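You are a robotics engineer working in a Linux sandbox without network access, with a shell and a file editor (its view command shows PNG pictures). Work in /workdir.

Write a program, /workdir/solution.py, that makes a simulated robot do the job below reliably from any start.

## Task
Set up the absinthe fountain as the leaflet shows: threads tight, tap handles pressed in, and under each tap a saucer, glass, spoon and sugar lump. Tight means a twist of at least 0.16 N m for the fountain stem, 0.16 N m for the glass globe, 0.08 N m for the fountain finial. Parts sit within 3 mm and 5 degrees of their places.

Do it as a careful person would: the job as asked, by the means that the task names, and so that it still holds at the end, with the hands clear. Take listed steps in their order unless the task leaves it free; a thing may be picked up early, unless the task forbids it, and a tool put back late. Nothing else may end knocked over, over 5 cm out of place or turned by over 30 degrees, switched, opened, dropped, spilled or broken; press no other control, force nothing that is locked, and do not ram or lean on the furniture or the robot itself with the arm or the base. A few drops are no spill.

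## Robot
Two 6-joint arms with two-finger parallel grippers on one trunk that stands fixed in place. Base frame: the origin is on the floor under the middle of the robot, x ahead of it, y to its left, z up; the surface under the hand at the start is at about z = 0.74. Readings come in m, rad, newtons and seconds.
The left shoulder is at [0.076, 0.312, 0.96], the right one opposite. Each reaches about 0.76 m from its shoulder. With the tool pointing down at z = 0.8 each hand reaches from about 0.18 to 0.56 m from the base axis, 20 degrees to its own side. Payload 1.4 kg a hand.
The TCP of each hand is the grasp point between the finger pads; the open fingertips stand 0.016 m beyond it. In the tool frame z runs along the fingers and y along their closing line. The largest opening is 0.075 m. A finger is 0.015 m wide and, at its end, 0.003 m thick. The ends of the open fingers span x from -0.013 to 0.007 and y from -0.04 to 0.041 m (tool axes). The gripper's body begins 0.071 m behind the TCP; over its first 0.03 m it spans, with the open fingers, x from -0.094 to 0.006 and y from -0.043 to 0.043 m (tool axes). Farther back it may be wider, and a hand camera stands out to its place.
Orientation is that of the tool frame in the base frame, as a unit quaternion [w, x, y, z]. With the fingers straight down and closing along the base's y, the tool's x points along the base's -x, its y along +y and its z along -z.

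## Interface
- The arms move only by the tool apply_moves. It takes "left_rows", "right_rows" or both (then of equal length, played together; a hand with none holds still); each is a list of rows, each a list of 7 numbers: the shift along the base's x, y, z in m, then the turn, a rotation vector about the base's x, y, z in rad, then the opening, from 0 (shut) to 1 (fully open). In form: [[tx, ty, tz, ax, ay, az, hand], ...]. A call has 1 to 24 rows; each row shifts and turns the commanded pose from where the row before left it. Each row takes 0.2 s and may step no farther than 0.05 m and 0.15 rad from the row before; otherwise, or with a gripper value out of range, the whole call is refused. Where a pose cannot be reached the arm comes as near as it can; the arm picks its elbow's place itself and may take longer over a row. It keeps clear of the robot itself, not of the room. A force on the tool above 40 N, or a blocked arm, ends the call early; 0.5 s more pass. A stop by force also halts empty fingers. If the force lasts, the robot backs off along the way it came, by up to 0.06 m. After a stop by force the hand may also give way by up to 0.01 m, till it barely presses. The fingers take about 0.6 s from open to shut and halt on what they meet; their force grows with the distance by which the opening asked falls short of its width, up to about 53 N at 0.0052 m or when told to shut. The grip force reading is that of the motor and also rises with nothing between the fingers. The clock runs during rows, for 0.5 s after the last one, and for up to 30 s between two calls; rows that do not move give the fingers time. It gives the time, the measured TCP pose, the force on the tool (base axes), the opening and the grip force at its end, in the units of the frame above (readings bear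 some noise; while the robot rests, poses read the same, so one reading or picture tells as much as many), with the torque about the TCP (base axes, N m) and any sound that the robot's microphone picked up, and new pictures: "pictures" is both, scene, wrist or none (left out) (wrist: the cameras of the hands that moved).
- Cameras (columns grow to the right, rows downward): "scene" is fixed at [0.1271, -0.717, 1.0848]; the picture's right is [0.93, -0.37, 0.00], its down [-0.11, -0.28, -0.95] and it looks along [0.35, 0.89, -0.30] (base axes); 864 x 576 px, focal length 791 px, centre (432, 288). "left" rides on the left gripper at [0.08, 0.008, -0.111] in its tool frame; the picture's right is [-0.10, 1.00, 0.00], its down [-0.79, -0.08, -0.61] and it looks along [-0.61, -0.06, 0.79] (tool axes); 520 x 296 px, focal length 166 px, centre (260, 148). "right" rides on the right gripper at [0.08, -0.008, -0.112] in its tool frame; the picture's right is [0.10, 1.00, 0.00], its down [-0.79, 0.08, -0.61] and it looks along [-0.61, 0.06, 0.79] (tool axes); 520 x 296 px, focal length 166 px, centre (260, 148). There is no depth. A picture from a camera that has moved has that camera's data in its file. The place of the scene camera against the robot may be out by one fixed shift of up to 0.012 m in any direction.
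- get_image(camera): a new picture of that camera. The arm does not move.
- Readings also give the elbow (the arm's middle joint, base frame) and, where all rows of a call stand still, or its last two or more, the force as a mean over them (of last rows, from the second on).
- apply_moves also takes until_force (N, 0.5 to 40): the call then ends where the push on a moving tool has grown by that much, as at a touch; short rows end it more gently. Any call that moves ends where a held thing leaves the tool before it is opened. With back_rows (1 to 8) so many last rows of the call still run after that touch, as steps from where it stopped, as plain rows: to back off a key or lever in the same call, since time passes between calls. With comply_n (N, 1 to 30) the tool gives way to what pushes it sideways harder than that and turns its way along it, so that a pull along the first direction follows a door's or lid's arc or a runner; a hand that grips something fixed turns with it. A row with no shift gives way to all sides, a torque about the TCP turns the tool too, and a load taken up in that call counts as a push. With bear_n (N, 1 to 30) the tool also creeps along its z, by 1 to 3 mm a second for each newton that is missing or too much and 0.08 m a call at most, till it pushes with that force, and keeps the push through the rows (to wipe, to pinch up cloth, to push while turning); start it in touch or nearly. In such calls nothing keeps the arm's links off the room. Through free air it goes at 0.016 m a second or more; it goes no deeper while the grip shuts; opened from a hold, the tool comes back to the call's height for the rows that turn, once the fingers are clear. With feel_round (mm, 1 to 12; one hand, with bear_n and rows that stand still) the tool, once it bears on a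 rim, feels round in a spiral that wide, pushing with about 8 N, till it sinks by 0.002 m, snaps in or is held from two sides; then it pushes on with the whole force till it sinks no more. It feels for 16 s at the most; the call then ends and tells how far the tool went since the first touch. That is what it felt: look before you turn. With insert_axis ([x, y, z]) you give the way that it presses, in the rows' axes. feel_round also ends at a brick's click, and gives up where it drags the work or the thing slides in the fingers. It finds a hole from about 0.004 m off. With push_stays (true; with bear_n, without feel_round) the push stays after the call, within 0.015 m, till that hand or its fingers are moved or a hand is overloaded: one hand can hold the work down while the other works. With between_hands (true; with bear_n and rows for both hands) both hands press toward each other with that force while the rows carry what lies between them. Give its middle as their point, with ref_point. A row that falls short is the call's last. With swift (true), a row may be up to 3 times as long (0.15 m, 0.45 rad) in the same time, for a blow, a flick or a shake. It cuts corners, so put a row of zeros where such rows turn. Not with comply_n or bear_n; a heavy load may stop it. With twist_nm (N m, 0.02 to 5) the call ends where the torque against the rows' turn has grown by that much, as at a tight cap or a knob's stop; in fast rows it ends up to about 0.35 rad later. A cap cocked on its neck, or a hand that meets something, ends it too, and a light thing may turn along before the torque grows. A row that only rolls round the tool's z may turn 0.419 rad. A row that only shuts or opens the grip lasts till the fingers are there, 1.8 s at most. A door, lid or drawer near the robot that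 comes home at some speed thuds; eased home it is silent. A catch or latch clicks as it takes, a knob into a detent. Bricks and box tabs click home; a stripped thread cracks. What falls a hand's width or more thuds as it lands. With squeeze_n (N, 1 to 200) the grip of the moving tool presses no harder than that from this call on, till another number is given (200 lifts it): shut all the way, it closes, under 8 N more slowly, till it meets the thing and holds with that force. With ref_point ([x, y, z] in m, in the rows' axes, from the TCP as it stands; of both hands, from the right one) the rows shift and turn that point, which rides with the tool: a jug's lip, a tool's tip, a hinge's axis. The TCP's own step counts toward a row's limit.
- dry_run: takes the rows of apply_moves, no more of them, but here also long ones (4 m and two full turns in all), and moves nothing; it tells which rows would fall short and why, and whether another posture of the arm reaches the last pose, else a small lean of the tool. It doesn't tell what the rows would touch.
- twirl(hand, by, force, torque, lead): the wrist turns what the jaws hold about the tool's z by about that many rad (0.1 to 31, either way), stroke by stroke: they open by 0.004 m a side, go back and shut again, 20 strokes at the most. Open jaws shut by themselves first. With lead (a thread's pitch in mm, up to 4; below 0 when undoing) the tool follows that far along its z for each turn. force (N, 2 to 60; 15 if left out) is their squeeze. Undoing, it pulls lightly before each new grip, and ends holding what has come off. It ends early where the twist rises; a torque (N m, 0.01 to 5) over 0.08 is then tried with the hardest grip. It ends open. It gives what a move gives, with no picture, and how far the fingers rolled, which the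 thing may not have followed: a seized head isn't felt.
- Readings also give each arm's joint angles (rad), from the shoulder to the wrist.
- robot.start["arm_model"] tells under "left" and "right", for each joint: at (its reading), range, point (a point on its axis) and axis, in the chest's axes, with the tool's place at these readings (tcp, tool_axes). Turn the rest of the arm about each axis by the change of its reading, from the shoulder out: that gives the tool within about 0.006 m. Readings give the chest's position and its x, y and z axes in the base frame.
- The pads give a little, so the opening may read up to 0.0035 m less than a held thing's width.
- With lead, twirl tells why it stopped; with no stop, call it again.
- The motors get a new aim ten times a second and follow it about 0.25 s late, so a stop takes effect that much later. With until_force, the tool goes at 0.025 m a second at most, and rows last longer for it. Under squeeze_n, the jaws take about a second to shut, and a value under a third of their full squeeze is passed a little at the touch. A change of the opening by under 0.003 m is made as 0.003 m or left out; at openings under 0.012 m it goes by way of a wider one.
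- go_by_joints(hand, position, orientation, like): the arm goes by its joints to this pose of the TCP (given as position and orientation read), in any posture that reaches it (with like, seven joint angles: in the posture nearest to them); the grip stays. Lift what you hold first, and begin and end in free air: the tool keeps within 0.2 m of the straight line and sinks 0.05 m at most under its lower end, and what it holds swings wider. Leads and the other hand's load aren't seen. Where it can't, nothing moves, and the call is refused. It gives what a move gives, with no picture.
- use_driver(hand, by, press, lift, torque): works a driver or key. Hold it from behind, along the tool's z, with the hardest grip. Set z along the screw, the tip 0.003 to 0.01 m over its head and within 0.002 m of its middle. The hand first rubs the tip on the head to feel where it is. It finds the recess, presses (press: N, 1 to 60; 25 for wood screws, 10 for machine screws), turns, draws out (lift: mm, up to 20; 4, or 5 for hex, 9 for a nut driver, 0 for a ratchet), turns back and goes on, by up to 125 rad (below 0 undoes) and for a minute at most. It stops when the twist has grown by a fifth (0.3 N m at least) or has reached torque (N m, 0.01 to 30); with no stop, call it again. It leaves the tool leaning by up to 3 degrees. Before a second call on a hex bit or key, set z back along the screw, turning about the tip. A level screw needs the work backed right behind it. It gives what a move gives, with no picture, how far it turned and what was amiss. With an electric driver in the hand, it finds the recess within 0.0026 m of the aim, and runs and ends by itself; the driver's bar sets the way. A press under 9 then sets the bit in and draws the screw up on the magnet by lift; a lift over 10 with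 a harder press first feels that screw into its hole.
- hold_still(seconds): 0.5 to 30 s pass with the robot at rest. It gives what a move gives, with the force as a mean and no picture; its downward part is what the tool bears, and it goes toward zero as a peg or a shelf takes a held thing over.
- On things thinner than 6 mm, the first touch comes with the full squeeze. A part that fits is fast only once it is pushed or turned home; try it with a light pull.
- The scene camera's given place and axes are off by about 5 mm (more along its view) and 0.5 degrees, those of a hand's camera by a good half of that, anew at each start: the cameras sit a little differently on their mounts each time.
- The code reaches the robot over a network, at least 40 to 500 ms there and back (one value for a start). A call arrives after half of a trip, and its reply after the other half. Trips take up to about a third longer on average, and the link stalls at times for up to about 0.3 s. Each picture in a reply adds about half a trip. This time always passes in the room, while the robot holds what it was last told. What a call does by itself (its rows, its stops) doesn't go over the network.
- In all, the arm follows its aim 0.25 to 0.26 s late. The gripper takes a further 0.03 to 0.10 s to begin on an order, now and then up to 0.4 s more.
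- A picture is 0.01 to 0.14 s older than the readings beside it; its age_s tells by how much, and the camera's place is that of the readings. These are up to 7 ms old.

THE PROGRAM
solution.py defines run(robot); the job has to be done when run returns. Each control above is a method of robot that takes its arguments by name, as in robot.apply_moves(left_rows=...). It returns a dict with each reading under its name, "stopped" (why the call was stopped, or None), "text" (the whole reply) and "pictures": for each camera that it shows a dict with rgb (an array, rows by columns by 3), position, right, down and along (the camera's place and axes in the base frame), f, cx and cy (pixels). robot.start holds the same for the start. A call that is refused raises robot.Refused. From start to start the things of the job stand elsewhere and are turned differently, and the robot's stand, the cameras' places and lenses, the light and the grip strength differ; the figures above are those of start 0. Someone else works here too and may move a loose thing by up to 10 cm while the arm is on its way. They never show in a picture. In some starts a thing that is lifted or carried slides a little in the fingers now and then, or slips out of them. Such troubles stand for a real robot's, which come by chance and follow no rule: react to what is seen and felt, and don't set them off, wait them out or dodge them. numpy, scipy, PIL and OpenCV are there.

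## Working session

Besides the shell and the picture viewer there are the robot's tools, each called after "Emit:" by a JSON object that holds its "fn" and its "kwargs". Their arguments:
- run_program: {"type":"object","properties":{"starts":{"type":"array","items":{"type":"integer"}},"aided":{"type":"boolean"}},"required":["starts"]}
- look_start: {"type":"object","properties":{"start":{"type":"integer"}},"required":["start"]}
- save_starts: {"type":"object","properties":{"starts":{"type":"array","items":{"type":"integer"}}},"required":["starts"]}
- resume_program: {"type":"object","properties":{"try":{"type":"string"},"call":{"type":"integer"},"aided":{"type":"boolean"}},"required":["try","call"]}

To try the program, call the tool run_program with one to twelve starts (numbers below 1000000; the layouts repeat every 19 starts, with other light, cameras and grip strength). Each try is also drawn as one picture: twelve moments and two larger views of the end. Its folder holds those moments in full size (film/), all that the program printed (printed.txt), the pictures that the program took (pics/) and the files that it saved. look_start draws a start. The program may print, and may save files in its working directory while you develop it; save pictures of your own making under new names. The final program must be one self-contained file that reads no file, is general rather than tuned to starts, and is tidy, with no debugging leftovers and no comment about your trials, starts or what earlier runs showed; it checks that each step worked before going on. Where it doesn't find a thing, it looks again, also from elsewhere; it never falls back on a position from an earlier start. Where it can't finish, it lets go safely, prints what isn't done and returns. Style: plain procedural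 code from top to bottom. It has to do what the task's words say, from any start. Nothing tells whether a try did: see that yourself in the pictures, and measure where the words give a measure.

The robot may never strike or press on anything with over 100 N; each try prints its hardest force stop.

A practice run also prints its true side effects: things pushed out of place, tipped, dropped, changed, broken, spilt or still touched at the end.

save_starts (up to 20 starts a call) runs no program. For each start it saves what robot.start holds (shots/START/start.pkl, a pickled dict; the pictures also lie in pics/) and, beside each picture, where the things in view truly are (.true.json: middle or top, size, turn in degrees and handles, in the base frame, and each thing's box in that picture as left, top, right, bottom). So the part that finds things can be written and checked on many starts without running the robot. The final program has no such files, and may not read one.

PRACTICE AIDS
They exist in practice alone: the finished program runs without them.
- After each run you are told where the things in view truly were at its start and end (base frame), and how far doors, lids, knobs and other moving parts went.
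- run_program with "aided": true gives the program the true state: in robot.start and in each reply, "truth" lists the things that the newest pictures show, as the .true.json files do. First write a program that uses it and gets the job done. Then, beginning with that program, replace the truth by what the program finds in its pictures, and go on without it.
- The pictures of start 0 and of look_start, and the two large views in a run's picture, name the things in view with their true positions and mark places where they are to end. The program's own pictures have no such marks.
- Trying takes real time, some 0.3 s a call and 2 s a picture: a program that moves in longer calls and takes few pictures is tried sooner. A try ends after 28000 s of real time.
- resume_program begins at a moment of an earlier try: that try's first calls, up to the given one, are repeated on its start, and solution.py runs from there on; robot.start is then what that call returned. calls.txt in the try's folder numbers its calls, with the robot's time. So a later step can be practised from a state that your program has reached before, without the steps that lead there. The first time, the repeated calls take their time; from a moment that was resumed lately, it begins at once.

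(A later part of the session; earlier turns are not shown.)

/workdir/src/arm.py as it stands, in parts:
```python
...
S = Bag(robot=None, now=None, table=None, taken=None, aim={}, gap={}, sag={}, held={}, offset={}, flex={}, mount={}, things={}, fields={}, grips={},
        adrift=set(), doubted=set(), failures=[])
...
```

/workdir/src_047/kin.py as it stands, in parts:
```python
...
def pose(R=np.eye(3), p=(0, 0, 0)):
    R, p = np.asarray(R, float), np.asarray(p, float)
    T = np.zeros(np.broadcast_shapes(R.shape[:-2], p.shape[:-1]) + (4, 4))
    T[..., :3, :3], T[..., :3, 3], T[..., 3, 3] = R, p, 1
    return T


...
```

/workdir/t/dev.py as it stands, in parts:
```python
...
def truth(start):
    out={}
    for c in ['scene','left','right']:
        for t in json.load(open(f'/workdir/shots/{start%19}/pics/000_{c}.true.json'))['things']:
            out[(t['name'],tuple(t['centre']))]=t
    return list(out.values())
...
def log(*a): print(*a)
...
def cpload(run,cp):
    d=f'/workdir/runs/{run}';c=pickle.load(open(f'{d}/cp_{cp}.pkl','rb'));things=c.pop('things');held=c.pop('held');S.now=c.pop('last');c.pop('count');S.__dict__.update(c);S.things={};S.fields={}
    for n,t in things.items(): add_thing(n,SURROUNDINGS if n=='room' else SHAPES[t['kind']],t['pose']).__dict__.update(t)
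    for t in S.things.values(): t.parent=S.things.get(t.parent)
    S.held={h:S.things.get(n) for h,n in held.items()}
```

View /workdir/t/a.png

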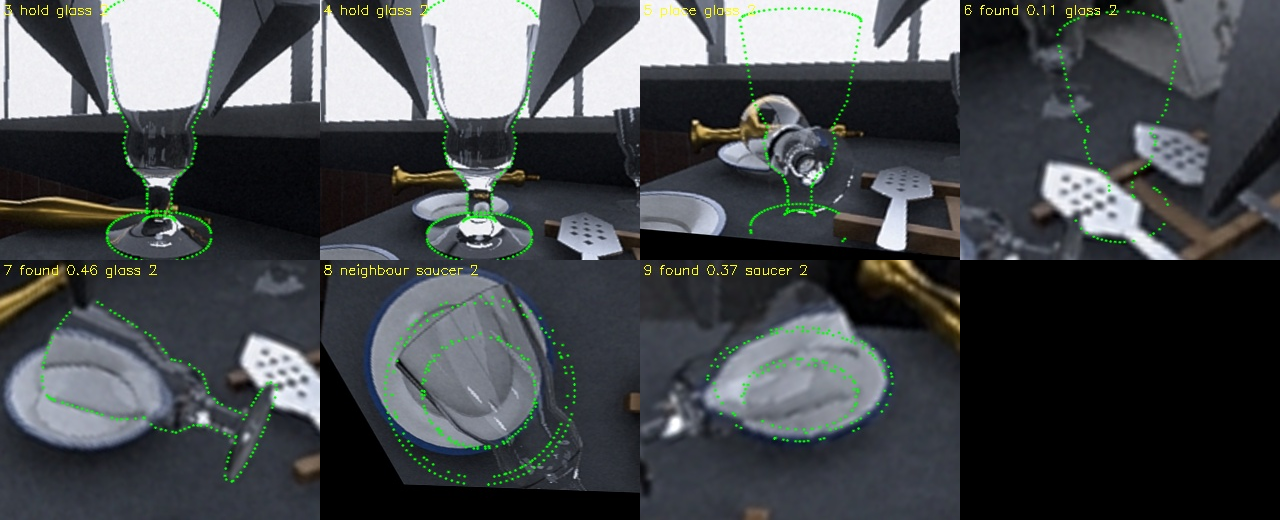

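View /workdir/runs/048_start9/film.png

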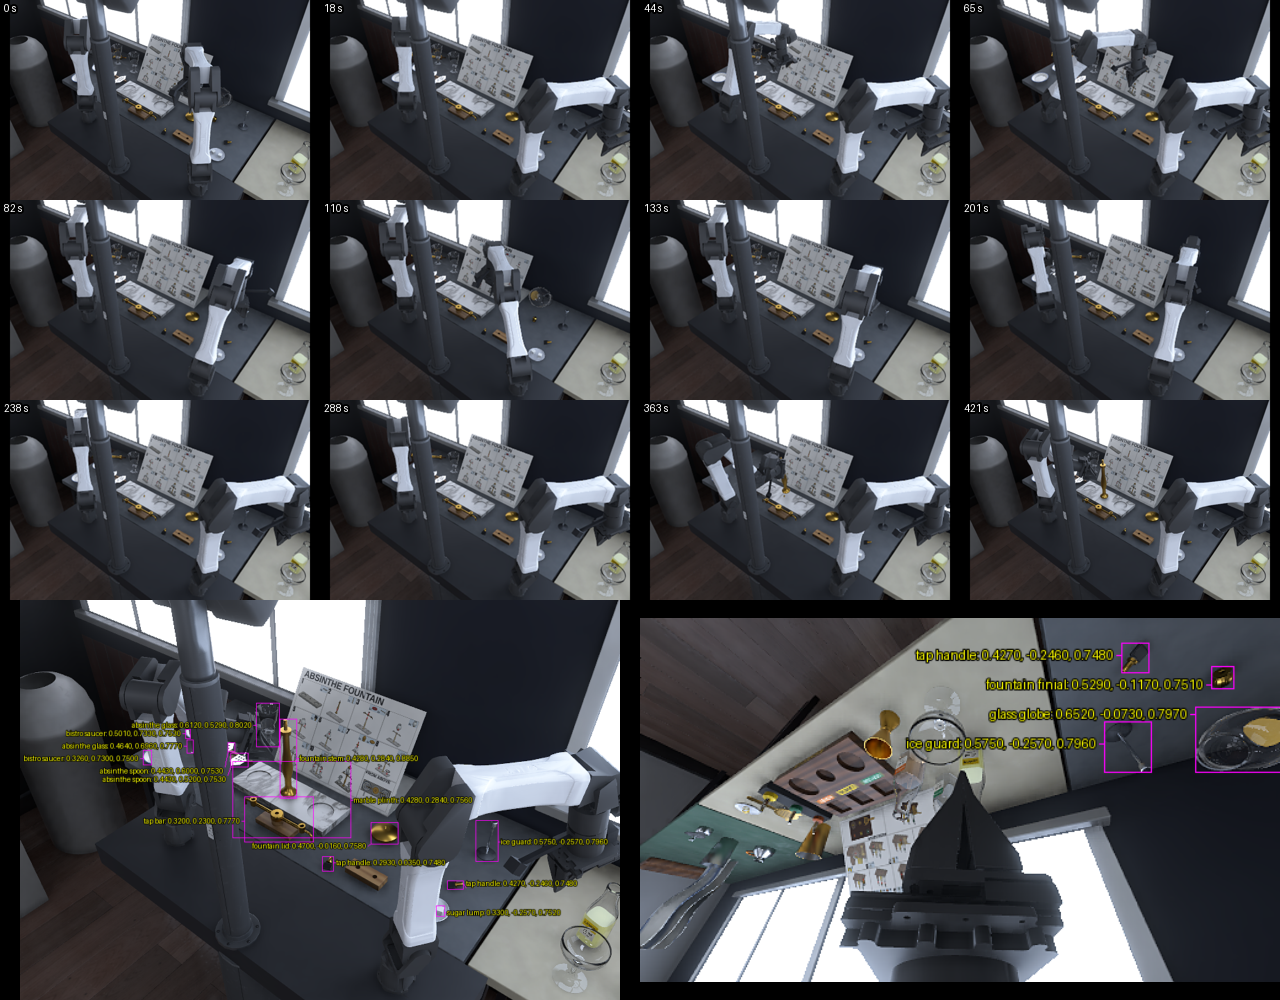

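```bash
cd /workdir; cat src/parts.py | cut -c1-220; cat > t/q1.py <<'E'
exec(open('/workdir/t/dev.py').read())
for r in sorted(glob.glob('/workdir/runs/04[478]_start*')):
    try: cpload(r.split('/')[-1],'stock')
    except Exception as e: continue
    s=int(r.split('start')[-1]);tr=[t for t in truth(s) if 'rack' in t['name'] or 'rest' in t['name']]
    k=S.things['rack'];sp=S.things['spoon 1']
    print(r[-11:],s%19,'rack',(k.pose[:3,3]*1000).round(),np.degrees(np.arctan2(k.pose[1,0],k.pose[0,0])).round(),'spoon',np.degrees(np.arctan2(sp.pose[1,0],sp.pose[0,0])).round(),[(t['name'],t['centre'],t.get('yaw'),t.get('size')) for t in tr][:1],[l.split()[3] for l in open(r+'/log.txt') if 'stock rack' in l])
E
python3 t/q1.py
```

```text
GOLD, STEEL, GLASS, WHITE, WOOD, RED, BLUE, BLACK, GREY = range(9)
ALONG_X = (0, 90, 0)
FINGER_CORNERS = [(x, y, z) for z, back, thick in ((16, -9, 3), (-40, -60, 19), (-52, -94, 24), (-68, -94, 24))
                  for x in (6, back) for y in (0, thick)]
FINGERS = {side: shape(hull(np.multiply(FINGER_CORNERS, (1, side, 1)), GREY)) for side in (1, -1)}
HAND_BODY = shape(block((-94, -45, -100), (4, 45, -66), GREY), rod(32, -170, -100, GREY, at(-44)))


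def hand_parts(opening):
    return [(form, at(y=500 * side * opening)) for side, form in FINGERS.items()] + [(HAND_BODY, np.eye(4))]


def tap(side):
    turn = at(turn=(0, 0, 90 - 90 * side))
    return [rod(4.9, 15, 79, GOLD, turn @ at(z=9.2, turn=ALONG_X)),
            lathe([(0, 0), (7.4, 0), (9.3, 3), (9.3, 22.4), (5.8, 22.4), (4.8, 21.4), (4.8, 8), (0, 8)], GOLD, turn @ at(86)),
            rod(3, 93, 111, GOLD, turn @ at(z=9.5, turn=ALONG_X)),
            rod(3, -1, 11, GOLD, turn @ at(111, 0, 9.2, (0, 135, 0))),
            rod(3, -11.8, 3, GOLD, turn @ at(118))]


def edgeless(piece):
    piece.links = piece.links[:0]
    return piece


def part(*pieces, folds=0, mass=0.0, balance=None, rests=((0, 0, 0),), falls=()):
    """A kind of thing, upright as it is assembled.

    Folds counts its like turns about the upright (0: round), and balance is the height of its centre of weight in mm.
    Rests are the ways it lies on the table, each a tilt and a spin in degrees and the height of its support in mm.
    Falls are the tilts at which it may lie only after it has been dropped.
    """
    form = shape(*pieces, folds=folds, mass=mass, rests=[], usual=len(rests))
    form.weight_at = form.skin.mean(0) if balance is None else balance / 1000 * EZ
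    for tilt, spin, height in [*rests, *[(tilt, 90, 0) for tilt in falls]]:
        turned = at(turn=(0, tilt, 0)) @ at(turn=(0, 0, spin))
        low = carry(turned, form.links[:, 0])[:, 2].min()
        form.rests.append(pose(p=np.r_[-carry(turned, form.centre)[:2], height / 1000 - low]) @ turned)
    return form


SHAPES = {
    "leaflet": part(block((0, -210, 0), (2, 210, 304), WHITE, at(z=1, turn=(0, 30, 0))),
                    edgeless(block((2, -210, 0), (192, 210, 1), GREY)),
                    edgeless(hull([(x, y, z) for x, z in ((4, 0), (124, 208), (192, 0)) for y in (-126, 126)], GREY)), folds=1),
    "plinth": part(block((-175, -62.5, 0), (175, 62.5, 20), WHITE),
                   lathe([(0, 20), (3.7, 20), (3.7, 30.5), (2.9, 31.5), (2.9, 33), (0, 33)], GOLD),
                   *[lathe([(36.2, 15), (37.2, 15), (37.2, 20), (36.2, 20)], STEEL, at(x), solid=False) for x in (-118, 118)],
                   folds=2),
    "stem": part(lathe([(4.4, 0), (22.9, 0), (22.9, 5), (15.7, 10), (10.9, 18), (8.9, 30), (9.2, 50), (13.4, 70), (15.5, 90),
                        (13.3, 110), (9.9, 135), (8.5, 160), (8.3, 190), (14.4, 200), (14.4, 210), (4.2, 210), (4.2, 237), (3, 240),
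                        (0, 240), (0, 14), (4.4, 14)], GOLD), mass=0.46, balance=96, rests=((0, 0, 0), (92.4, 0, 0))),
    "bar": part(lathe([(5.2, 0), (15.5, 0), (17.8, 3.5), (17.8, 15), (16.3, 18.4), (5.2, 18.4)], GOLD), *tap(1), *tap(-1),
                folds=2, mass=0.19, rests=((0, 0, 19.7),), falls=(43, 90, 180)),
    "bar stand": part(block((-60, -23.5, 0), (60, 23.5, 15.3), WOOD), rod(15.8, 15.3, 31.5, WOOD), folds=2),
    "washer": part(lathe([(5.4, 0), (15.9, 0), (15.9, 3), (5.4, 3)], RED), mass=0.003, rests=((0, 0, 16), (0, 0, 0))),
    "washer stand": part(lathe([(0, 0), (21.8, 0), (21.8, 6), (8.7, 6), (8.7, 16), (4, 16), (4, 23), (0, 23)], WOOD)),
    "globe": part(lathe([(5, 0), (25, 0), (25, 4), (21, 7), (29, 16), (0, 16), (0, 12), (5, 12)], GOLD),
                  lathe([(30, 16), (43.5, 30), (53.5, 52), (55.5, 72), (50.5, 98), (40, 116), (31.5, 129), (33, 140), (30, 140),
                         (28, 128), (37.5, 114.5), (47.3, 97), (51.7, 72), (49.3, 53), (39.5, 32), (28, 20)], GLASS, inside_from=8),
                  mass=0.43, balance=52, rests=((0, 0, 0), (66, 0, 0)), falls=(58, 75, 84, 93, 101, 112, 180)),
    "handle": part(lathe([(0, 0), (3.7, 0), (4.5, 1), (4.5, 13.7), (7.9, 13.7), (7.9, 17), (0, 17)], GOLD),
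                   block((-10.8, -2.7, 17), (10.8, 2.7, 35), BLACK), folds=2, mass=0.015, rests=((105, 90, 0), (0, 0, 4.3))),
    "holder": part(block((-51.5, -20, 0), (51.5, 20, 18), WOOD), folds=2),
    "guard": part(lathe([(0, 0), (25, 0), (25, 3), (2.9, 4.5), (2.9, 101), (6.7, 101), (6.7, 112.6), (0, 112.6)], STEEL), mass=0.06,
                  falls=(99.5,)),
    "lid": part(lathe([(0, 0), (27.8, 0), (27.8, 7.6), (36.2, 7.6), (36.2, 15.6), (28, 21.5), (14, 26.6), (2.2, 28), (2.2, 36.6),
                       (0, 36.6)], GOLD), mass=0.14, falls=(150,)),
    "finial": part(lathe([(2.4, 0), (9.1, 0), (9.1, 3.2), (6.6, 7), (10.8, 12.2), (10.8, 22.5), (4.7, 30), (0, 33), (0, 10),
                          (2.4, 10)], GOLD), mass=0.04, rests=((90, 0, 0), (0, 0, 0))),
    "saucer": part(lathe([(0, 0), (34.5, 0), (35.5, 5), (50, 15.6), (48.6, 17.8), (33.5, 7.5), (32.5, 4.3), (0, 4.3)], WHITE),
                   lathe([(50, 15.6), (52.3, 15.6), (52.3, 18.2), (48.6, 18.2)], BLUE), mass=0.12, falls=(180,)),
    "glass": part(lathe([(0, 0), (31, 0), (31, 2.5), (10, 7), (7.5, 12), (7.5, 27), (11, 35), (19.5, 43), (22, 55), (19.7, 65), (28, 81),
                         (34.5, 126), (32.5, 126), (25, 80), (15, 60), (0, 42)], GLASS, inside_from=12), mass=0.21, balance=58,
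                  falls=(88.2, 180)),
    "spoon": part(slab([(47.5, 0), (19.7, 21), (-27.4, 21), (-42.7, 4.6), (-42.7, -4.6), (-27.4, -21), (19.7, -21)], 0, 2, STEEL),
                  slab([(-40, 4.6), (-108, 6.6), (-111.3, 3), (-111.3, -3), (-108, -6.6), (-40, -4.6)], 0, 2, STEEL),
                  folds=1, mass=0.025, rests=((0, 0, 12), (0, 0, 0))),
    "rack": part(block((40, -75, 0), (50, 75, 12), WOOD), block((-50, -75, 0), (-40, 75, 12), WOOD),
                 block((-42, -8, 0), (42, 8, 4), WOOD), folds=2),
    "sugar": part(block((-7.8, -7.8, 0), (7.8, 7.8, 16), WHITE), folds=4, mass=0.004, rests=((0, 0, 4), (0, 0, 0))),
    "dish": part(lathe([(0, 0), (34.4, 0), (39, 7.5), (37, 8.2), (32.6, 4), (0, 4)], STEEL)),
}
SHAPES["crowned lid"] = part(*SHAPES["lid"].pieces, Bag(**{**vars(SHAPES["finial"].pieces[0]), "place": at(z=28)}), mass=0.18,
                             falls=(126,))
BALL = part(lathe([(56 * np.sin(a), 56 - 56 * np.cos(a)) for a in np.linspace(0, np.pi, 13)], GLASS), rests=((0, 0, 0), (0, 0, 13)))
KEEP_OFF = shape(block((-130, -130, -200), (130, 130, 0), GREY))
TABLE_HALF = np.array([0.25, 0.6])
TABLE = shape(block((-250, -600, -30), (250, 600, 0), GREY))
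SURROUNDINGS = shape(block((-250, -1300, -300), (250, 600, 0), GREY), block((252, -1500, -300), (600, 1500, 900), GREY),
                     block((-250, -1300, 0), (250, -680, 200), GREY),
                     *[block((x, start, low), (260, end, high), GREY) for start, end in ((-1500, -520), (-40, 1500))
                       for x, low, high in ((198, 94, 126), (222, 126, 900))],
                     block((165, -65, 126), (260, 0, 900), GREY), block((185, -40, 495), (260, 1500, 900), GREY))
048_start28 9 rack [434. 556. 737.] -0.0 spoon -0.0 [] ['0.38']
048_start47 9 rack [434. 555. 738.] -1.0 spoon -0.0 [] ['0.31']
048_start66 9 rack [434. 556. 738.] -0.0 spoon -0.0 [] ['0.39']
/048_start9 9 rack [434. 556. 737.] -1.0 spoon -0.0 [] ['0.39']
```

```bash
cd /workdir; cat src/find.py
```

```text
PAINTED = {GOLD: GOLD, WOOD: WOOD, RED: RED, BLUE: BLUE, BLACK: BLACK, WHITE: WHITE, STEEL: WHITE}


def on_table(x, y, yaw, rest):
    return S.table @ pose(axis_turn(2, yaw), np.stack(np.broadcast_arrays(x, y, 0), -1)) @ rest


def up():
    return S.table[:3, 2]


def horizontal(vector):
    return vector - (vector @ up()) * up()


def middle(thing):
    return carry(world_pose(thing), thing.shape.centre)


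def height_over_table(thing):
    """How high the lowest of a thing is over the table, leaving out what hangs over its edge."""
    points = carry(inv(S.table) @ thing.pose, thing.shape.links[:, 0])
    return points[(np.abs(points[:, :2]) < TABLE_HALF - 0.005).all(1), 2].min(initial=points[:, 2].max())


def height_doubt(form, place):
    """How unsure the height of a resting thing is; much more so if what it would rest on lies beyond the table's edge."""
    points = carry(inv(S.table) @ place, form.links[:, 0])
    return 0.006 if (np.abs(points[points[:, 2] < 0.002, :2]) > TABLE_HALF - 0.003).any() else 0.0013


def grid_over(low, high, step):
    return [np.arange(a, b + step / 2, step) for a, b in zip(low, high)]


def level_warp(view, image, xs, ys, height):
    """What a picture shows at the cells of a level grid over the table, and how far ahead these lie."""
    M = (inv(view.pose) @ S.table)[:3] @ np.array([[xs[1] - xs[0], 0, xs[0]], [0, ys[1] - ys[0], ys[0]], [0, 0, height], [0, 0, 1]])
    H = np.array([[view.f, 0, view.centre[0]], [0, view.f, view.centre[1]], [0, 0, 1]]) @ M
    depth = np.float32(M[2, 0] * np.arange(len(xs)) + M[2, 2]) + np.float32(M[2, 1] * np.arange(len(ys)))[:, None]
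    return cv2.warpPerspective(image, H, (len(xs), len(ys)), flags=cv2.INTER_LINEAR | cv2.WARP_INVERSE_MAP), depth


def cover(mask, view, piece, place):
    pixels, depth = project(view, carry(place @ piece.place, piece.skin[::len(piece.skin) // 500 + 1, :3]))
    if (depth > 0.02).sum() > 3:
        outline = cv2.convexHull(np.int32(pixels[depth > 0.02].round()))
        cv2.polylines(cv2.fillConvexPoly(mask, outline, 1), [outline], True, 1, 3)
    return mask


def open_view(view, paint=None, skip=()):
    """The pixels that show neither an arm nor a known thing of that paint."""
    mask = view.mask.copy()
    pixels, depth = project(view, view.arm[:, :3])
    for (u, v), d, r in zip(pixels[depth > 0.05], depth[depth > 0.05], view.arm[depth > 0.05, 3]):
        cv2.circle(mask, (int(u), int(v)), int(r / d * view.f), 1, -1)
    for thing in S.things.values():
        for piece in thing.shape.pieces:
            if thing.name not in skip and not thing.lost and paint is not None and PAINTED.get(piece.material) == paint:
                cover(mask, view, piece, place_in(view, thing))
    return np.float32(mask == 0)


def paint_layers(views, paint, xs, ys, heights, skip):
    """For each height, how well the pictures agree that the cells of a grid have that paint."""
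    sums = np.zeros((len(heights), len(ys), len(xs), 2), np.float32)
    leaflet = S.things.get("leaflet")
    board = inv(leaflet.pose @ leaflet.shape.pieces[0].place) @ S.table if leaflet else np.eye(4)
    behind = [board[0, 0] * xs + board[0, 1] * ys[:, None] + board[0, 2] * height + board[0, 3] > 0 for height in heights]
    for view in views:
        free = open_view(view, paint, skip)
        screen = cover(np.zeros_like(free), view, leaflet.shape.pieces[0], leaflet.pose) if leaflet else 0 * free
        image = np.dstack([np.float32(likeness(view, np.float32(view.rgb), paint)) * free, free, screen])
        for total, height, far in zip(sums, heights, behind):
            seen, depth = level_warp(view, image, xs, ys, height)
            total += seen[..., :2] * ((depth > 0.04) * (1 - far * seen[..., 2]) / (depth * depth + 0.02))[..., None]
    return sums[..., 0] / (sums[..., 1] + 4)


def yaws_of(form, rest, step):
    upright = rest[2, 2] > 0.999
    if upright and form.folds == 0:
        return np.zeros(1)
    span = 2 * np.pi / (form.folds if upright else 1)
    return np.linspace(0, span, int(np.clip(span * form.size / step, 6, 72)), endpoint=False)


def best_cells(scores, yaws, xs, ys, rest, apart, count):
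    """The places at the highest peaks of scores that are given for each yaw and cell."""
    top = scores.max(0)
    rows, columns = np.nonzero(top == ndimage.maximum_filter(top, 2 * int(apart / (xs[1] - xs[0])) + 1))
    found = []
    for k in np.argsort(-top[rows, columns])[:count]:
        i, j = rows[k], columns[k]
        found.append((float(top[i, j]), on_table(xs[j], ys[i], yaws[scores[:, i, j].argmax()], rest)))
    return found


def paint_scan(form, rest, views, low, high, skip=()):
    """Likely places of a shape on the table, going by its colours."""
    cell = np.clip(form.size / 22, 0.003, 0.007)
    xs, ys = grid_over(low - form.size / 2, high + form.size / 2, cell)
    side = np.arange(-int(form.size / cell) - 4, int(form.size / cell) + 5) * cell
    flat = np.stack(np.meshgrid(side, side), -1).reshape(-1, 2)
    yaws = yaws_of(form, rest, 2.2 * cell)
    scores = np.zeros((len(yaws), len(ys), len(xs)), np.float32)
    heights = carry(rest, form.skin)[:, 2]
    shown = form.normals @ rest[2, :3] > -0.3
    paints = {PAINTED[m] for m in set(form.paints) if m in PAINTED and (form.paints == m).mean() > 0.03}
    for paint in paints:
        pieces = [p for p in form.pieces if PAINTED.get(p.material) == paint]
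        own = shown & np.isin(form.paints, [p.material for p in pieces])
        levels = np.unique(np.round(np.percentile(heights[own], (15, 40, 65, 90)) / 0.003)) * 0.003
        away = np.array([pieces_distance(pieces, carry(inv(rest), np.c_[flat, np.full(len(flat), z)])) for z in levels])
        inside, around = away < 0.53 * cell, (away > 1.3 * cell) & (away < 3.7 * cell)
        masks = np.float32(inside / inside.sum() - 0.8 * around / around.sum()).reshape(len(levels), len(side), -1)
        for layer, mask in zip(paint_layers(views, paint, xs, ys, levels, skip), masks):
            for score, yaw in zip(scores, yaws):
                turn = cv2.getRotationMatrix2D((len(side) // 2,) * 2, -np.degrees(yaw), 1)
                score += cv2.filter2D(layer, -1, cv2.warpAffine(mask, turn, mask.shape)) / len(paints)
    scores[:, :, (xs < low[0]) | (xs > high[0])] = -1
    scores[:, (ys < low[1]) | (ys > high[1])] = -1
    return best_cells(scores, yaws, xs, ys, rest, min(form.size / 2, 0.02), 5)


def edge_field(view):
    """For eight directions, how much more of an edge each pixel is near than its surroundings are; last, if it is in view."""
    if id(view) not in S.fields:
        image = cv2.GaussianBlur(np.float32(view.rgb), (0, 0), 0.6)
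        gx, gy = cv2.Sobel(image, -1, 1, 0) / 8, cv2.Sobel(image, -1, 0, 1) / 8
        xx, yy, xy, light = (cv2.transform(x, THIRDS[None]) for x in (gx * gx, gy * gy, gx * gy, image))
        free, fields = open_view(view), []
        strength = free * (xx + yy) / (xx + yy + (0.5 * view.grain + 0.03 * (light + 20)) ** 2)
        for angle in np.float32(np.arange(8) * np.pi / 4):
            along = np.square(np.square(0.5 + ((xx - yy) * np.cos(angle) + 2 * xy * np.sin(angle)) / (2 * (xx + yy) + 1e-6)))
            near = cv2.GaussianBlur(cv2.dilate(strength * along, np.ones((3, 3))), (0, 0), 1.05)
            fields.append(near - 0.8 * cv2.blur(near, (19, 19)))
        S.fields[id(view)] = view, np.int8(100 * free * np.array(fields + [free]))
    return S.fields[id(view)][1]


def edge_scores(view, form, place, shifts, most=40):
    """How well a picture shows a shape's edges when it is shifted from a place, and how much of them it could show."""
    edges = edges_in(view, form, place, most=most)
    if len(edges.points) <= 8:
        return np.zeros((2,) + shifts.shape[:-1])
    pixels = project(view, edges.points + shifts[..., None, :])[0]
    u, v = np.moveaxis(np.clip(np.rint(pixels), 0, 2 * view.centre).astype(int), -1, 0)
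    turn = np.rint(np.arctan2(edges.across[:, 1], edges.across[:, 0]) * 8 / np.pi).astype(int) % 8
    return np.array([edge_field(view)[turn, v, u].sum(-1), edge_field(view)[8, v, u].sum(-1)])


def edge_scan(form, rest, views, low, high, skip=()):
    """Likely places of a shape on the table, going by its edges."""
    step = np.clip(form.size / 10, 0.002, 0.004)
    xs, ys = grid_over(low, high, step)
    yaws = yaws_of(form, rest, 2.5 * step)
    scores, weights = np.zeros((2, len(yaws), len(ys), len(xs)), np.float32)
    tiles = [(rows, columns) for rows in np.array_split(np.arange(len(ys)), int(np.ptp(ys) / 0.075) + 1)
             for columns in np.array_split(np.arange(len(xs)), int(np.ptp(xs) / 0.075) + 1)]
    centres = [carry(on_table(xs[c].mean(), ys[r].mean(), 0, rest), form.centre) for r, c in tiles]
    chosen = [best_views(views, centre, 7) for centre in centres]
    for view in views:
        own = [tile for tile, some in zip(tiles, chosen) if any(v is view for v in some)]
        for (rows, columns), k in product(own, range(len(yaws))):
            x, y = xs[columns], ys[rows]
            shifts = np.stack(np.meshgrid(x - x.mean(), y - y.mean()), -1) @ S.table[:3, :2].T
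            score, weight = edge_scores(view, form, on_table(x.mean(), y.mean(), yaws[k], rest), shifts)
            scores[k][np.ix_(rows, columns)] += score
            weights[k][np.ix_(rows, columns)] += weight
    return best_cells(scores / (weights + 4000), yaws, xs, ys, rest, min(form.size / 2, 0.02), 5)


def best_views(views, point, count):
    """Near pictures that show a point from different sides."""
    shown = [v for v in views if in_picture(v, *project(v, point), 12) and not behind_hand(v, point)[0]]
    ways = np.array([v.pose[:3, 3] - point for v in shown]).reshape(-1, 3)
    cost, chosen = np.log(norm(ways, axis=1)), []
    if "leaflet" in S.things and shown:
        cost += 2 * blocked(opaque(SHAPES["leaflet"], S.things["leaflet"].pose, -0.005), point + ways, point)
    for _ in range(min(count, len(shown))):
        k = cost.argmin()
        chosen.append(shown[k])
        cost += 0.4 * np.exp((unit(ways) @ unit(ways[k]) - 1) / 0.05)
        cost[k] = np.inf
    return chosen


def paint_agreement(form, place, views, skip=(), hand=None):
    """The share of a shape's visible skin that has the right colour in the pictures."""
    shares, weights = [0.5], [1e-3]
    for view in views:
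        seen = place if hand is None else view.tools[hand] @ place
        points, eye = carry(seen, form.skin), view.pose[:3, 3]
        facing = (unit(eye - points) * (form.normals @ seen[:3, :3].T)).sum(1)
        kept = np.nonzero((facing > 0.4) & in_picture(view, *project(view, points)) & np.isin(form.paints, (GOLD, WOOD, RED, WHITE)))[0]
        kept = kept[::len(kept) // 120 + 1]
        screens = opaque(form, seen) + screens_before(view, carry(seen, form.centre), form.size, skip)
        kept = kept[~blocked(screens, points[kept], eye) & ~behind_arm(view, points[kept])]
        for material in set(form.paints[kept]):
            own = kept[form.paints[kept] == material]
            shares.append(likeness(view, lookup(view.rgb, project(view, points[own])[0][None])[0].astype(np.float32), material).mean())
            weights.append(len(own))
    return np.average(shares, weights=weights)


def intrusion(form, place, skip):
    """How deep a shape at a place would lie in the known things."""
    points = carry(place, form.skin[::3])
    if any(t.shape is form and t.name not in skip and not t.lost and norm(middle(t) - carry(place, form.centre)) < 0.7 * form.size for t in S.things.values()):
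        return form.size
    return max(-room_for(points, 0.0, skip), 0)


def confirm(form, start, views, skip=(), shift=0.008):
    """Fits a shape that rests on the table to the pictures, and scores how well it explains them."""
    views = best_views(views, carry(start, form.centre), 8)
    ranges = [r for r in (0.008, 0.006, 0.004, 0.003, 0.002) if r <= shift] + [0.001, 0.0005]
    tilt = 0.01 if start[:3, 2] @ up() > 0.99 else 0.03
    result = fit([guess(form, start, doubt(start, shift, height_doubt(form, start), tilt, 0.3, up()), skip)], views, ranges)
    result.paint = paint_agreement(form, result.place, views, skip)
    result.score = result.support * (1 if GLASS in form.paints else 0.5 + result.paint) * ramp(intrusion(form, result.place, skip), 0.012, 0.005)
    return result


def find_table(views):
    """Finds the table's outline in a picture from above that is put together from the views."""
    xs, ys = grid_over((0.05, -0.7), (0.98, 1.15), 0.004)
    layers = []
    for view in views:
        seen, depth = level_warp(view, np.dstack([np.log(view.rgb * view.balance + 10), open_view(view)]), xs, ys, 0)
        layers.append(np.where((seen[..., 3:] > 0.99) & (np.abs(depth[..., None] - 0.3) < 0.25), seen[..., :3], 9).astype(np.float16))
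    layers = np.sort(layers, 0)
    top = np.float32(np.take_along_axis(layers, (layers < 9).sum(0, keepdims=True) // 2, 0)[0])
    change = top - np.median(top[(np.abs(ys + 0.1) < 0.2)][:, np.abs(xs - 0.5) < 0.2], (0, 1))
    like = np.float32(np.exp(-change.var(2) / 0.04 ** 2 - change.mean(2) ** 2 / 0.5 ** 2))
    beyond = (np.abs(np.stack(np.meshgrid(*grid_over(-TABLE_HALF - 0.12, TABLE_HALF + 0.12, 0.004)), -1)) - TABLE_HALF).max(-1)
    mask = np.float32(-np.sign(beyond) * (np.abs(beyond) < 0.018))
    yaws = rad(np.arange(-10, 10.1, 0.5))
    turns = [cv2.getRotationMatrix2D((mask.shape[1] / 2, mask.shape[0] / 2), -np.degrees(yaw), 1) for yaw in yaws]
    scores = np.array([cv2.filter2D(like, -1, cv2.warpAffine(mask, turn, mask.shape[::-1]), borderType=cv2.BORDER_CONSTANT) for turn in turns])
    start = best_cells(scores, yaws, xs, ys, np.eye(4), 0.05, 1)[0][1]
    S.table = fit([guess(TABLE, start, doubt(start, 0.01, 0.01, 0.02, 0.02))], views, (0.01, 0.008, 0.006, 0.004, 0.003, 0.002, 0.001, 0.001)).place


def search(kind, views, low, high, skip=(), thorough=False):
    """The best fit of a kind of thing within a part of the table, or None."""
    form = SHAPES[kind]
    scan = edge_scan if thorough or kind in ("glass", "guard", "sugar", "globe") else paint_scan
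    sought, rests = BALL if kind == "globe" else form, form.rests[:None if thorough else form.usual]
    proposals = sorted((p for rest in (BALL.rests if sought is BALL else rests) for p in scan(sought, rest, views, low, high, skip)), key=lambda p: -p[0])
    starts = [start for value, start in proposals if value > 0.5 * proposals[0][0] and intrusion(sought, start, skip) < 0.02][:4 + 3 * thorough]
    results = sorted((confirm(sought, start, views, skip) for start in starts), key=lambda r: -r.score)
    if results and any(rest[2, 2] < 0.9 for rest in rests):
        spots = [carry(inv(S.table) @ r.place, sought.centre)[:2] for r in results[:1 + (sought is BALL)]]
        results = [] if sought is BALL else results
        for spot, rest in product(spots, rests):
            near = edge_scan(form, rest, views, spot - form.size / 4, spot + form.size / 4, skip)
            results += [confirm(form, start, views, skip, 0.004) for value, start in near[:2] if value > 0.7 * near[0][0]]
    return max(results, key=lambda r: r.score, default=None)


def level_table(views):
    """Sets the table's plane by the heights at which the things on it are seen."""
    rows = []
    for thing in [t for t in S.things.values() if t.kind in ("plinth", "saucer", "lid", "dish", "holder", "rack", "washer stand", "bar stand", "guard")]:
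        result = fit([guess(thing.shape, thing.pose, doubt(thing.pose, 0.004, 0.005, 0.01, 0.03, up()), [thing.name])],
                     best_views(views, middle(thing), 12), (0.003, 0.002, 0.001, 0.0005))
        thing.pose = result.place
        x, y, z = carry(inv(S.table), result.place[:3, 3])
        rows.append(np.array([1, x, y, z]) / np.sqrt(result.spread[5, 5] + 0.0005 ** 2))
    rows = np.r_[rows, np.diag([100, 200, 200, 0])]
    lift, along_x, along_y = np.linalg.lstsq(rows[:, :3], rows[:, 3])[0]
    S.table = S.table @ pose(rot([along_y, -along_x, 0]), (0, 0, lift))
```

```bash
cd /workdir; cp -r src src_048; grep -n "sparse" src/solid.py; sed -n 270,510p src/handle.py
```

```text
122:               sparse=skin[thinned(skin[:, :3], np.clip(size / 4, 0.005, 0.02)), :3], normals=skin[few, 3:], paints=np.array(paints)[few], centre=box.mean(0), size=size,
    if path is not None:
        go(helper, path)
        send(helper, [aimed(helper)])
    return path is not None


def side_views(thing, way, point, skip, count, posted=False):
    """Pictures of a held thing and a point near it: by the other hand from new sides and, if posted, from where it is, then by its own."""
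    helper = other(thing.hand)
    views = [snap(helper)] if posted else []
    for _ in range(count):
        eye = views[-1].pose[:3, 3] if views else carry(tool(thing.hand), S.mount[thing.hand][:3, 3])
        if post_helper(thing, way, point, skip, horizontal(eye - point)):
            views.append(snap(helper))
    return views + [snap(thing.hand)]


def align(thing, parent, views):
    """Fits a held thing and what it is to go on together, starting from several heights."""
    pairs = [(holding(thing), resting(parent)) for _ in range(3)]
    for (carried, base), lift in zip(pairs, (0, 0.003, -0.003)):
        carried.place = carried.start @ pose(p=lift * EZ)
        fit([carried, base], views, (0.005, 0.003, 0.002, 0.001, 0.0005, 0.0003), 0.0015)
    carried, base = max(pairs, key=lambda pair: pair[0].support + pair[1].support)
    note("align", thing, carried, views); note("align", parent, base, views)  # dev
    if not borne_out(parent, base):
        lose(family(parent)[-1], "is not where it was")
    thing.in_hand = carried.place
    shift_thing(parent, base.place)


def fit_on_seat(thing, start, views, coarse):
    """Fits a thing and what it sits on together."""
    placed = guess(thing.shape, start, doubt(start, 0.003, 0.003, 0.04, 0.08, up()), [thing.name])
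    placed.base = resting(thing.parent, 0.001 if thing.parent.parent else 0.003)
    fit([placed, placed.base], views, (0.008, 0.006, 0.004, 0.002, 0.001, 0.0005, 0.0003)[0 if coarse else 2:], 0.0012)
    note("inspect", thing, placed, views); note("inspect", thing.parent, placed.base, views)  # dev
    placed.seen = placed.counts.max(initial=0) >= 15 and placed.support > SEAT_SUPPORT.get(thing.kind, 0.22)
    placed.found, seat = thing.parent.pose @ inv(placed.base.place) @ placed.place, thing.parent.pose @ thing.seat
    waist = thing.shape.centre[2] * EZ * (thing.kind != "guard")
    placed.off, placed.turned = carry(placed.found, waist) - carry(seat, waist), difference(thing.shape, seat, placed.found)[1]
    if thing.kind == "handle":
        placed.turned = max(placed.turned, 1.7 * abs(bar_skew(thing.parent, placed.base.place)))
    log("  off", placed.off * 1000, "%.1f deg" % (placed.turned * 57.3))  # dev
    return placed


def inspect(thing, views):
    """Fits a thing that has been left on its seat, from more sides if in doubt; gives how far it is off sideways and upward (m), and turned (rad)."""
    placed = fit_on_seat(thing, thing.pose, views, False)
    if not placed.seen or norm(placed.off) > 0.0018 or placed.turned > 0.04 or FITTINGS[thing.kind].drop and len(views) < 4:
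        skip = [t.name for t in S.things.values() if t in family(thing) or thing in family(t)]
        views = views[-3:] + (find_bar(thing.parent) if thing.kind == "handle" else glance(middle(thing), 3, skip=skip))
        placed = fit_on_seat(thing, thing.pose, views, not placed.seen)
    if placed.support < 0.36 and not thing.fast:
        turned = fit_on_seat(thing, seat_scan(thing, views, 0.012), views, False)
        placed = turned if turned.seen and turned.support > max(1.3 * placed.support, 0.27) else placed
    if not placed.seen:
        stays = borne_out(thing.parent, placed.base)
        if stays and thing.fast:
            return np.zeros(3), 0.0, 0.0
        if not thing.fast and (stays or not thing.parent.parent):
            thing.parent, thing.done = None, False
        lose(family(thing)[-1], "is not where it was put")
    shift_thing(thing, placed.found)
    return horizontal(placed.off), placed.off @ up(), placed.turned


def press(thing, place):
    """Pushes a held thing home, harder each time, till it is heard to snap in; the push is taken off again within the same move."""
    hand, q = thing.hand, over(thing, place, 0.0)
    for force in FITTINGS[thing.kind].push * np.array([0.7, 0.85, 1]):
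        force = most_push(hand, q, force, place[:3, 3], MAX_BRIEF_LAG)
        stopped = send(hand, [motor_aim(hand, q, share * force, place[:3, 3]) for share in np.interp(np.arange(1, 25), [0, 10, 15, 24], [0, 1, 1, 0.05])])
        log("  press %.1f" % force, (world_pose(thing)[:3, 3] - place[:3, 3]) * 1000, felt(hand))  # dev
        if thing.fast or stopped or height_over(thing, place) > 0.007:
            break
    if not thing.fast:
        raise Trouble(f"the {thing.name} did not snap in")


def bar_skew(bar, place):
    """By what angle the tap bar at a place is turned from the line of the plinth."""
    off = inv(bar.parent.pose @ bar.seat) @ place
    return np.arctan(off[1, 0] / off[0, 0])


def square_bar(bar, handle, place, way):
    """Turns the tap bar into line by a handle that is held fast in it, and gives the handle's new place.

    The push that this takes grows slowly, and is taken off again so that the hand does not spring aside as it opens.
    """
    hand, here, push = handle.hand, world_pose(handle), 0.0
    turn = turn_about(bar.pose[:3, 3], -bar_skew(bar, bar.pose) * up())
    shift_thing(bar, turn @ bar.pose)
    place, way.empty, sideways = turn @ place, way.empty @ turn[:3, :3].T, bar.pose[:3, 1]
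    spin = turn_about(here[:3, 3], rotvec(place[:3, :3] @ here[:3, :3].T) @ up() * up())
    q = joints_for(hand, shifted(spin @ tool(hand), horizontal((place - here)[:3, 3])))
    lever = sideways @ jacobian(hand, q, place[:3, 3])[3:]
    follow(hand, q, 0.25, 0.5, place[:3, 3])
    for _ in range(14):
        miss = (place - world_pose(handle))[:3, 3] @ sideways
        if abs(miss) < 0.0008:
            break
        push = np.clip(push + (miss + 0.0006 * np.sign(miss)) / (lever / STIFFNESS @ lever), -4, 4)
        send(hand, [motor_aim(hand, q, 0.5, place[:3, 3]) + push * lever / STIFFNESS] * 2)
    follow(hand, joints(hand), 0.25)
    log("  squared", np.degrees(rotvec(turn[:3, :3])), "push %.1f" % push, _, (world_pose(handle) - place)[:3, 3] * 1000, felt(hand))  # dev
    return place


def straighten(handle):
    """Takes hold of a handle that is fast in the tap bar once more, and turns it and the bar into line; gives the hand that did it."""
    bar, skip = handle.parent, [t.name for t in family(handle.parent)]
    here = site(handle.shape, handle.pose, 0.002, skip)
    there = site(handle.shape, turn_about(bar.pose[:3, 3], -bar_skew(bar, bar.pose) * up()) @ handle.pose, 0.002, skip)
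    move = direct_move(handle, here, there, {hand: hold_costs(hand, handle, there) for hand in HANDS})
    if move is None:
        return []
    log("===== straighten", told(move))  # dev
    grasp(handle, move)
    place = min(like_places(handle.shape, bar.pose @ handle.seat), key=lambda place: norm(place - handle.pose))
    release(handle, square_bar(bar, handle, place, move.start), move.start)
    handle.parent = bar
    return [move.hand]


def start_thread(thing, place):
    """Turns a held part onto its thread under a light push, and makes sure that a pull no longer lifts it; gives where it then stands."""
    hand, foot = thing.hand, place[:3, 3]
    places = place @ pose(axis_turn(2, -np.linspace(0, FITTINGS[thing.kind].start, 9)))
    q = joints_for(hand, places @ inv(thing.in_hand))
    follow(hand, q, 0.3, 5 + 9.81 * thing.shape.mass, foot)
    low = height_over(thing, place)
    log("  turned", (world_pose(thing)[:3, 3] - place[:3, 3]) * 1000, felt(hand))  # dev
    follow(hand, q[-1], 0.25, -3.5, foot)
    log("  pulled", (world_pose(thing)[:3, 3] - place[:3, 3]) * 1000, felt(hand))  # dev
    if height_over(thing, place) > low + 0.003:
        raise Trouble(f"the {thing.name} did not catch its thread")
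    return places


def twist_on(thing, hand):
    """The twist with which a thing resists a clockwise turn; a high one is the mean of three readings."""
    twists = []
    while len(twists) < (3 if sum(twists) > 0.07 else 1):
        if twists:
            send(hand, [aimed(hand)])
        twists.append((S.now[hand + "_moment"] + np.cross(tool(hand)[:3, 3] - thing.pose[:3, 3], S.now[hand + "_force"])) @ up())
    return np.mean(twists)


def turn_once(thing, stroke, twists):
    """Grips a started part, turns it through one stroke and brings the open fingers back; tells how often it stood firm.

    The fingers squeeze so lightly that they slip before the work is moved. Work that stands loose is held still by a push.
    """
    how, hand, grip, firm, loose = FITTINGS[thing.kind], stroke.hand, stroke.grip, 0, thing.parent.kind == "lid"
    slips = (np.array(twists) > 0.12).sum()
    set_fingers(hand, 0, squeeze_n=min(TWIST_GRIP[thing.kind] / grip.width * 1.06 ** min(slips, 8), 60))
    if not has_hold(hand, grip.width):
        give_up_grip(thing, hand, grip, stroke, "was not between the fingers")
    sink = np.clip(0.0002 * stroke.angles, 0, max(height_over(thing, thing.parent.pose @ thing.seat), 0))
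    q = joints_for(hand, thing.pose @ pose(axis_turn(2, -stroke.angles), -np.outer(sink, EZ)) @ grip.frame)
    for first in range(1, len(q), 2):
        last, near_end = min(first + 1, len(q) - 1), thing.turned > 2 * np.pi * how.turns
        follow(hand, q[first:last + 1], 0.8, how.bear if near_end else min(how.bear, 9), thing.pose[:3, 3])
        thing.turned += stroke.angles[last] - stroke.angles[first - 1]
        if loose and norm(horizontal((tool(hand) - fk(hand, q[last]))[:3, 3])) > 0.0075:
            break
        twists.append(twist_on(thing, hand))
        firm += near_end and twists[-1] > 1.25 * how.thread + np.clip(np.median(twists), 0, 0.05)
        if firm + stroke.firm == 2:
            break
    log("  stroke", "%.1f" % (thing.turned / 6.283), " ".join("%.2f" % t for t in twists[-(last + 1) // 2:]), (tool(hand)[:3, 3] - fk(hand, q[last])[:3, 3]) * 1000, felt(hand))  # dev
    follow(hand, q[last], 0.25)
    thing.pose = shifted(thing.pose, -sink[last] * up())
    if loose:
        shift_thing(thing.parent, shifted(thing.parent.pose, horizontal((tool(hand) - fk(hand, q[last]))[:3, 3])))
    set_fingers(hand, grip.opening)
    follow(hand, joints_for(hand, thing.pose @ pose(axis_turn(2, -stroke.angles[last::-1])) @ grip.frame), 0.9)
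    if loose:
        check_place(thing, [look(hand)])
    return firm


def tighten(thing):
    """Screws a started part down, stroke by stroke, till it has twice stood firm against well over the twist that it needs."""
    stroke, twists = turning_grip(thing, FITTINGS[thing.kind].bear), []
    hand, grip, stroke.firm = stroke.hand, stroke.grip, 0
    log("===== tighten", thing.name, hand, "c%.1f" % stroke.cost, grip.contact * 1000, len(stroke.angles), "pitch %.0f" % np.degrees(np.arcsin(-grip.frame[2, 2])))  # dev
    reach_round(thing, hand, grip, stroke)
    for _ in range(int(60 / stroke.angles[-1])):
        stroke.firm += turn_once(thing, stroke, twists)
        if stroke.firm == 2:
            break
        settle(hand, joints_for(hand, thing.pose @ grip.frame), tolerance=0.0015, tries=2)
    withdraw(hand, grip.opening, stroke.empty)
    if stroke.firm < 2:
        raise Trouble(f"the {thing.name} did not come tight")
    thing.fast = True
    return [hand]


def line_up(thing, parent, way, views, height):
    """Centres a held thing by sight at a height over its seat, and gives the seat's place."""
    before = parent.pose
    check_carried(thing, way, views)
    align(thing, parent, views)
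    way.place = parent.pose @ inv(before) @ way.place
    settle(thing.hand, over(thing, way.place, height_over(thing, way.place)), thing.in_hand[:3, 3], 0.002)
    if not lower(thing, way.place, height, 0.0006) and height_over(thing, way.place) > height + 0.003:
        raise Trouble(f"the {thing.name} met something over its seat")
    return way.place


def mount(thing, parent, way):
    """Carries a held thing over its seat, lines it up by sight, and leaves it there; gives the hands that can see it."""
    how, hand, mouth = FITTINGS[thing.kind], thing.hand, way.loaded[-1] @ up() - 0.012
    go(hand, way.path, 0.8)
    views = side_views(thing, way, way.place[:3, 3] + (mouth + 0.004) * up(), [parent.name], 1)
    point, hands = line_up(thing, parent, way, views, mouth + 0.004)[:3, 3] + (mouth + 0.004) * up(), [view.hand for view in views[::-1]]
    place = line_up(thing, parent, way, side_views(thing, way, point, [parent.name], how.feels, len(hands) > 1), mouth + 0.0029)
    if how.feels:
        place = insert(thing, place, mouth)
    if how.drop:
        lower(thing, way.place, how.drop)
        place = line_up(thing, parent, way, side_views(thing, way, way.place[:3, 3] + 0.005 * up(), [parent.name], 2), how.drop)
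        log("  hover", (world_pose(thing)[:3, 3] - place[:3, 3]) * 1000, felt(hand))  # dev
    elif not how.feels:
        place = touch_down(thing, place)
    if how.push:
        press(thing, shifted(place, -how.stop * up()))
        place = square_bar(parent, thing, shifted(way.place, -how.stop * up()), way)
    if how.start:
        park(other(hand))
        places = start_thread(thing, place)
        place, way.empty = places[-1], way.empty @ (places[-1] @ inv(place))[:3, :3].T
    release(thing, place, way, how.drop)
    return hands
```

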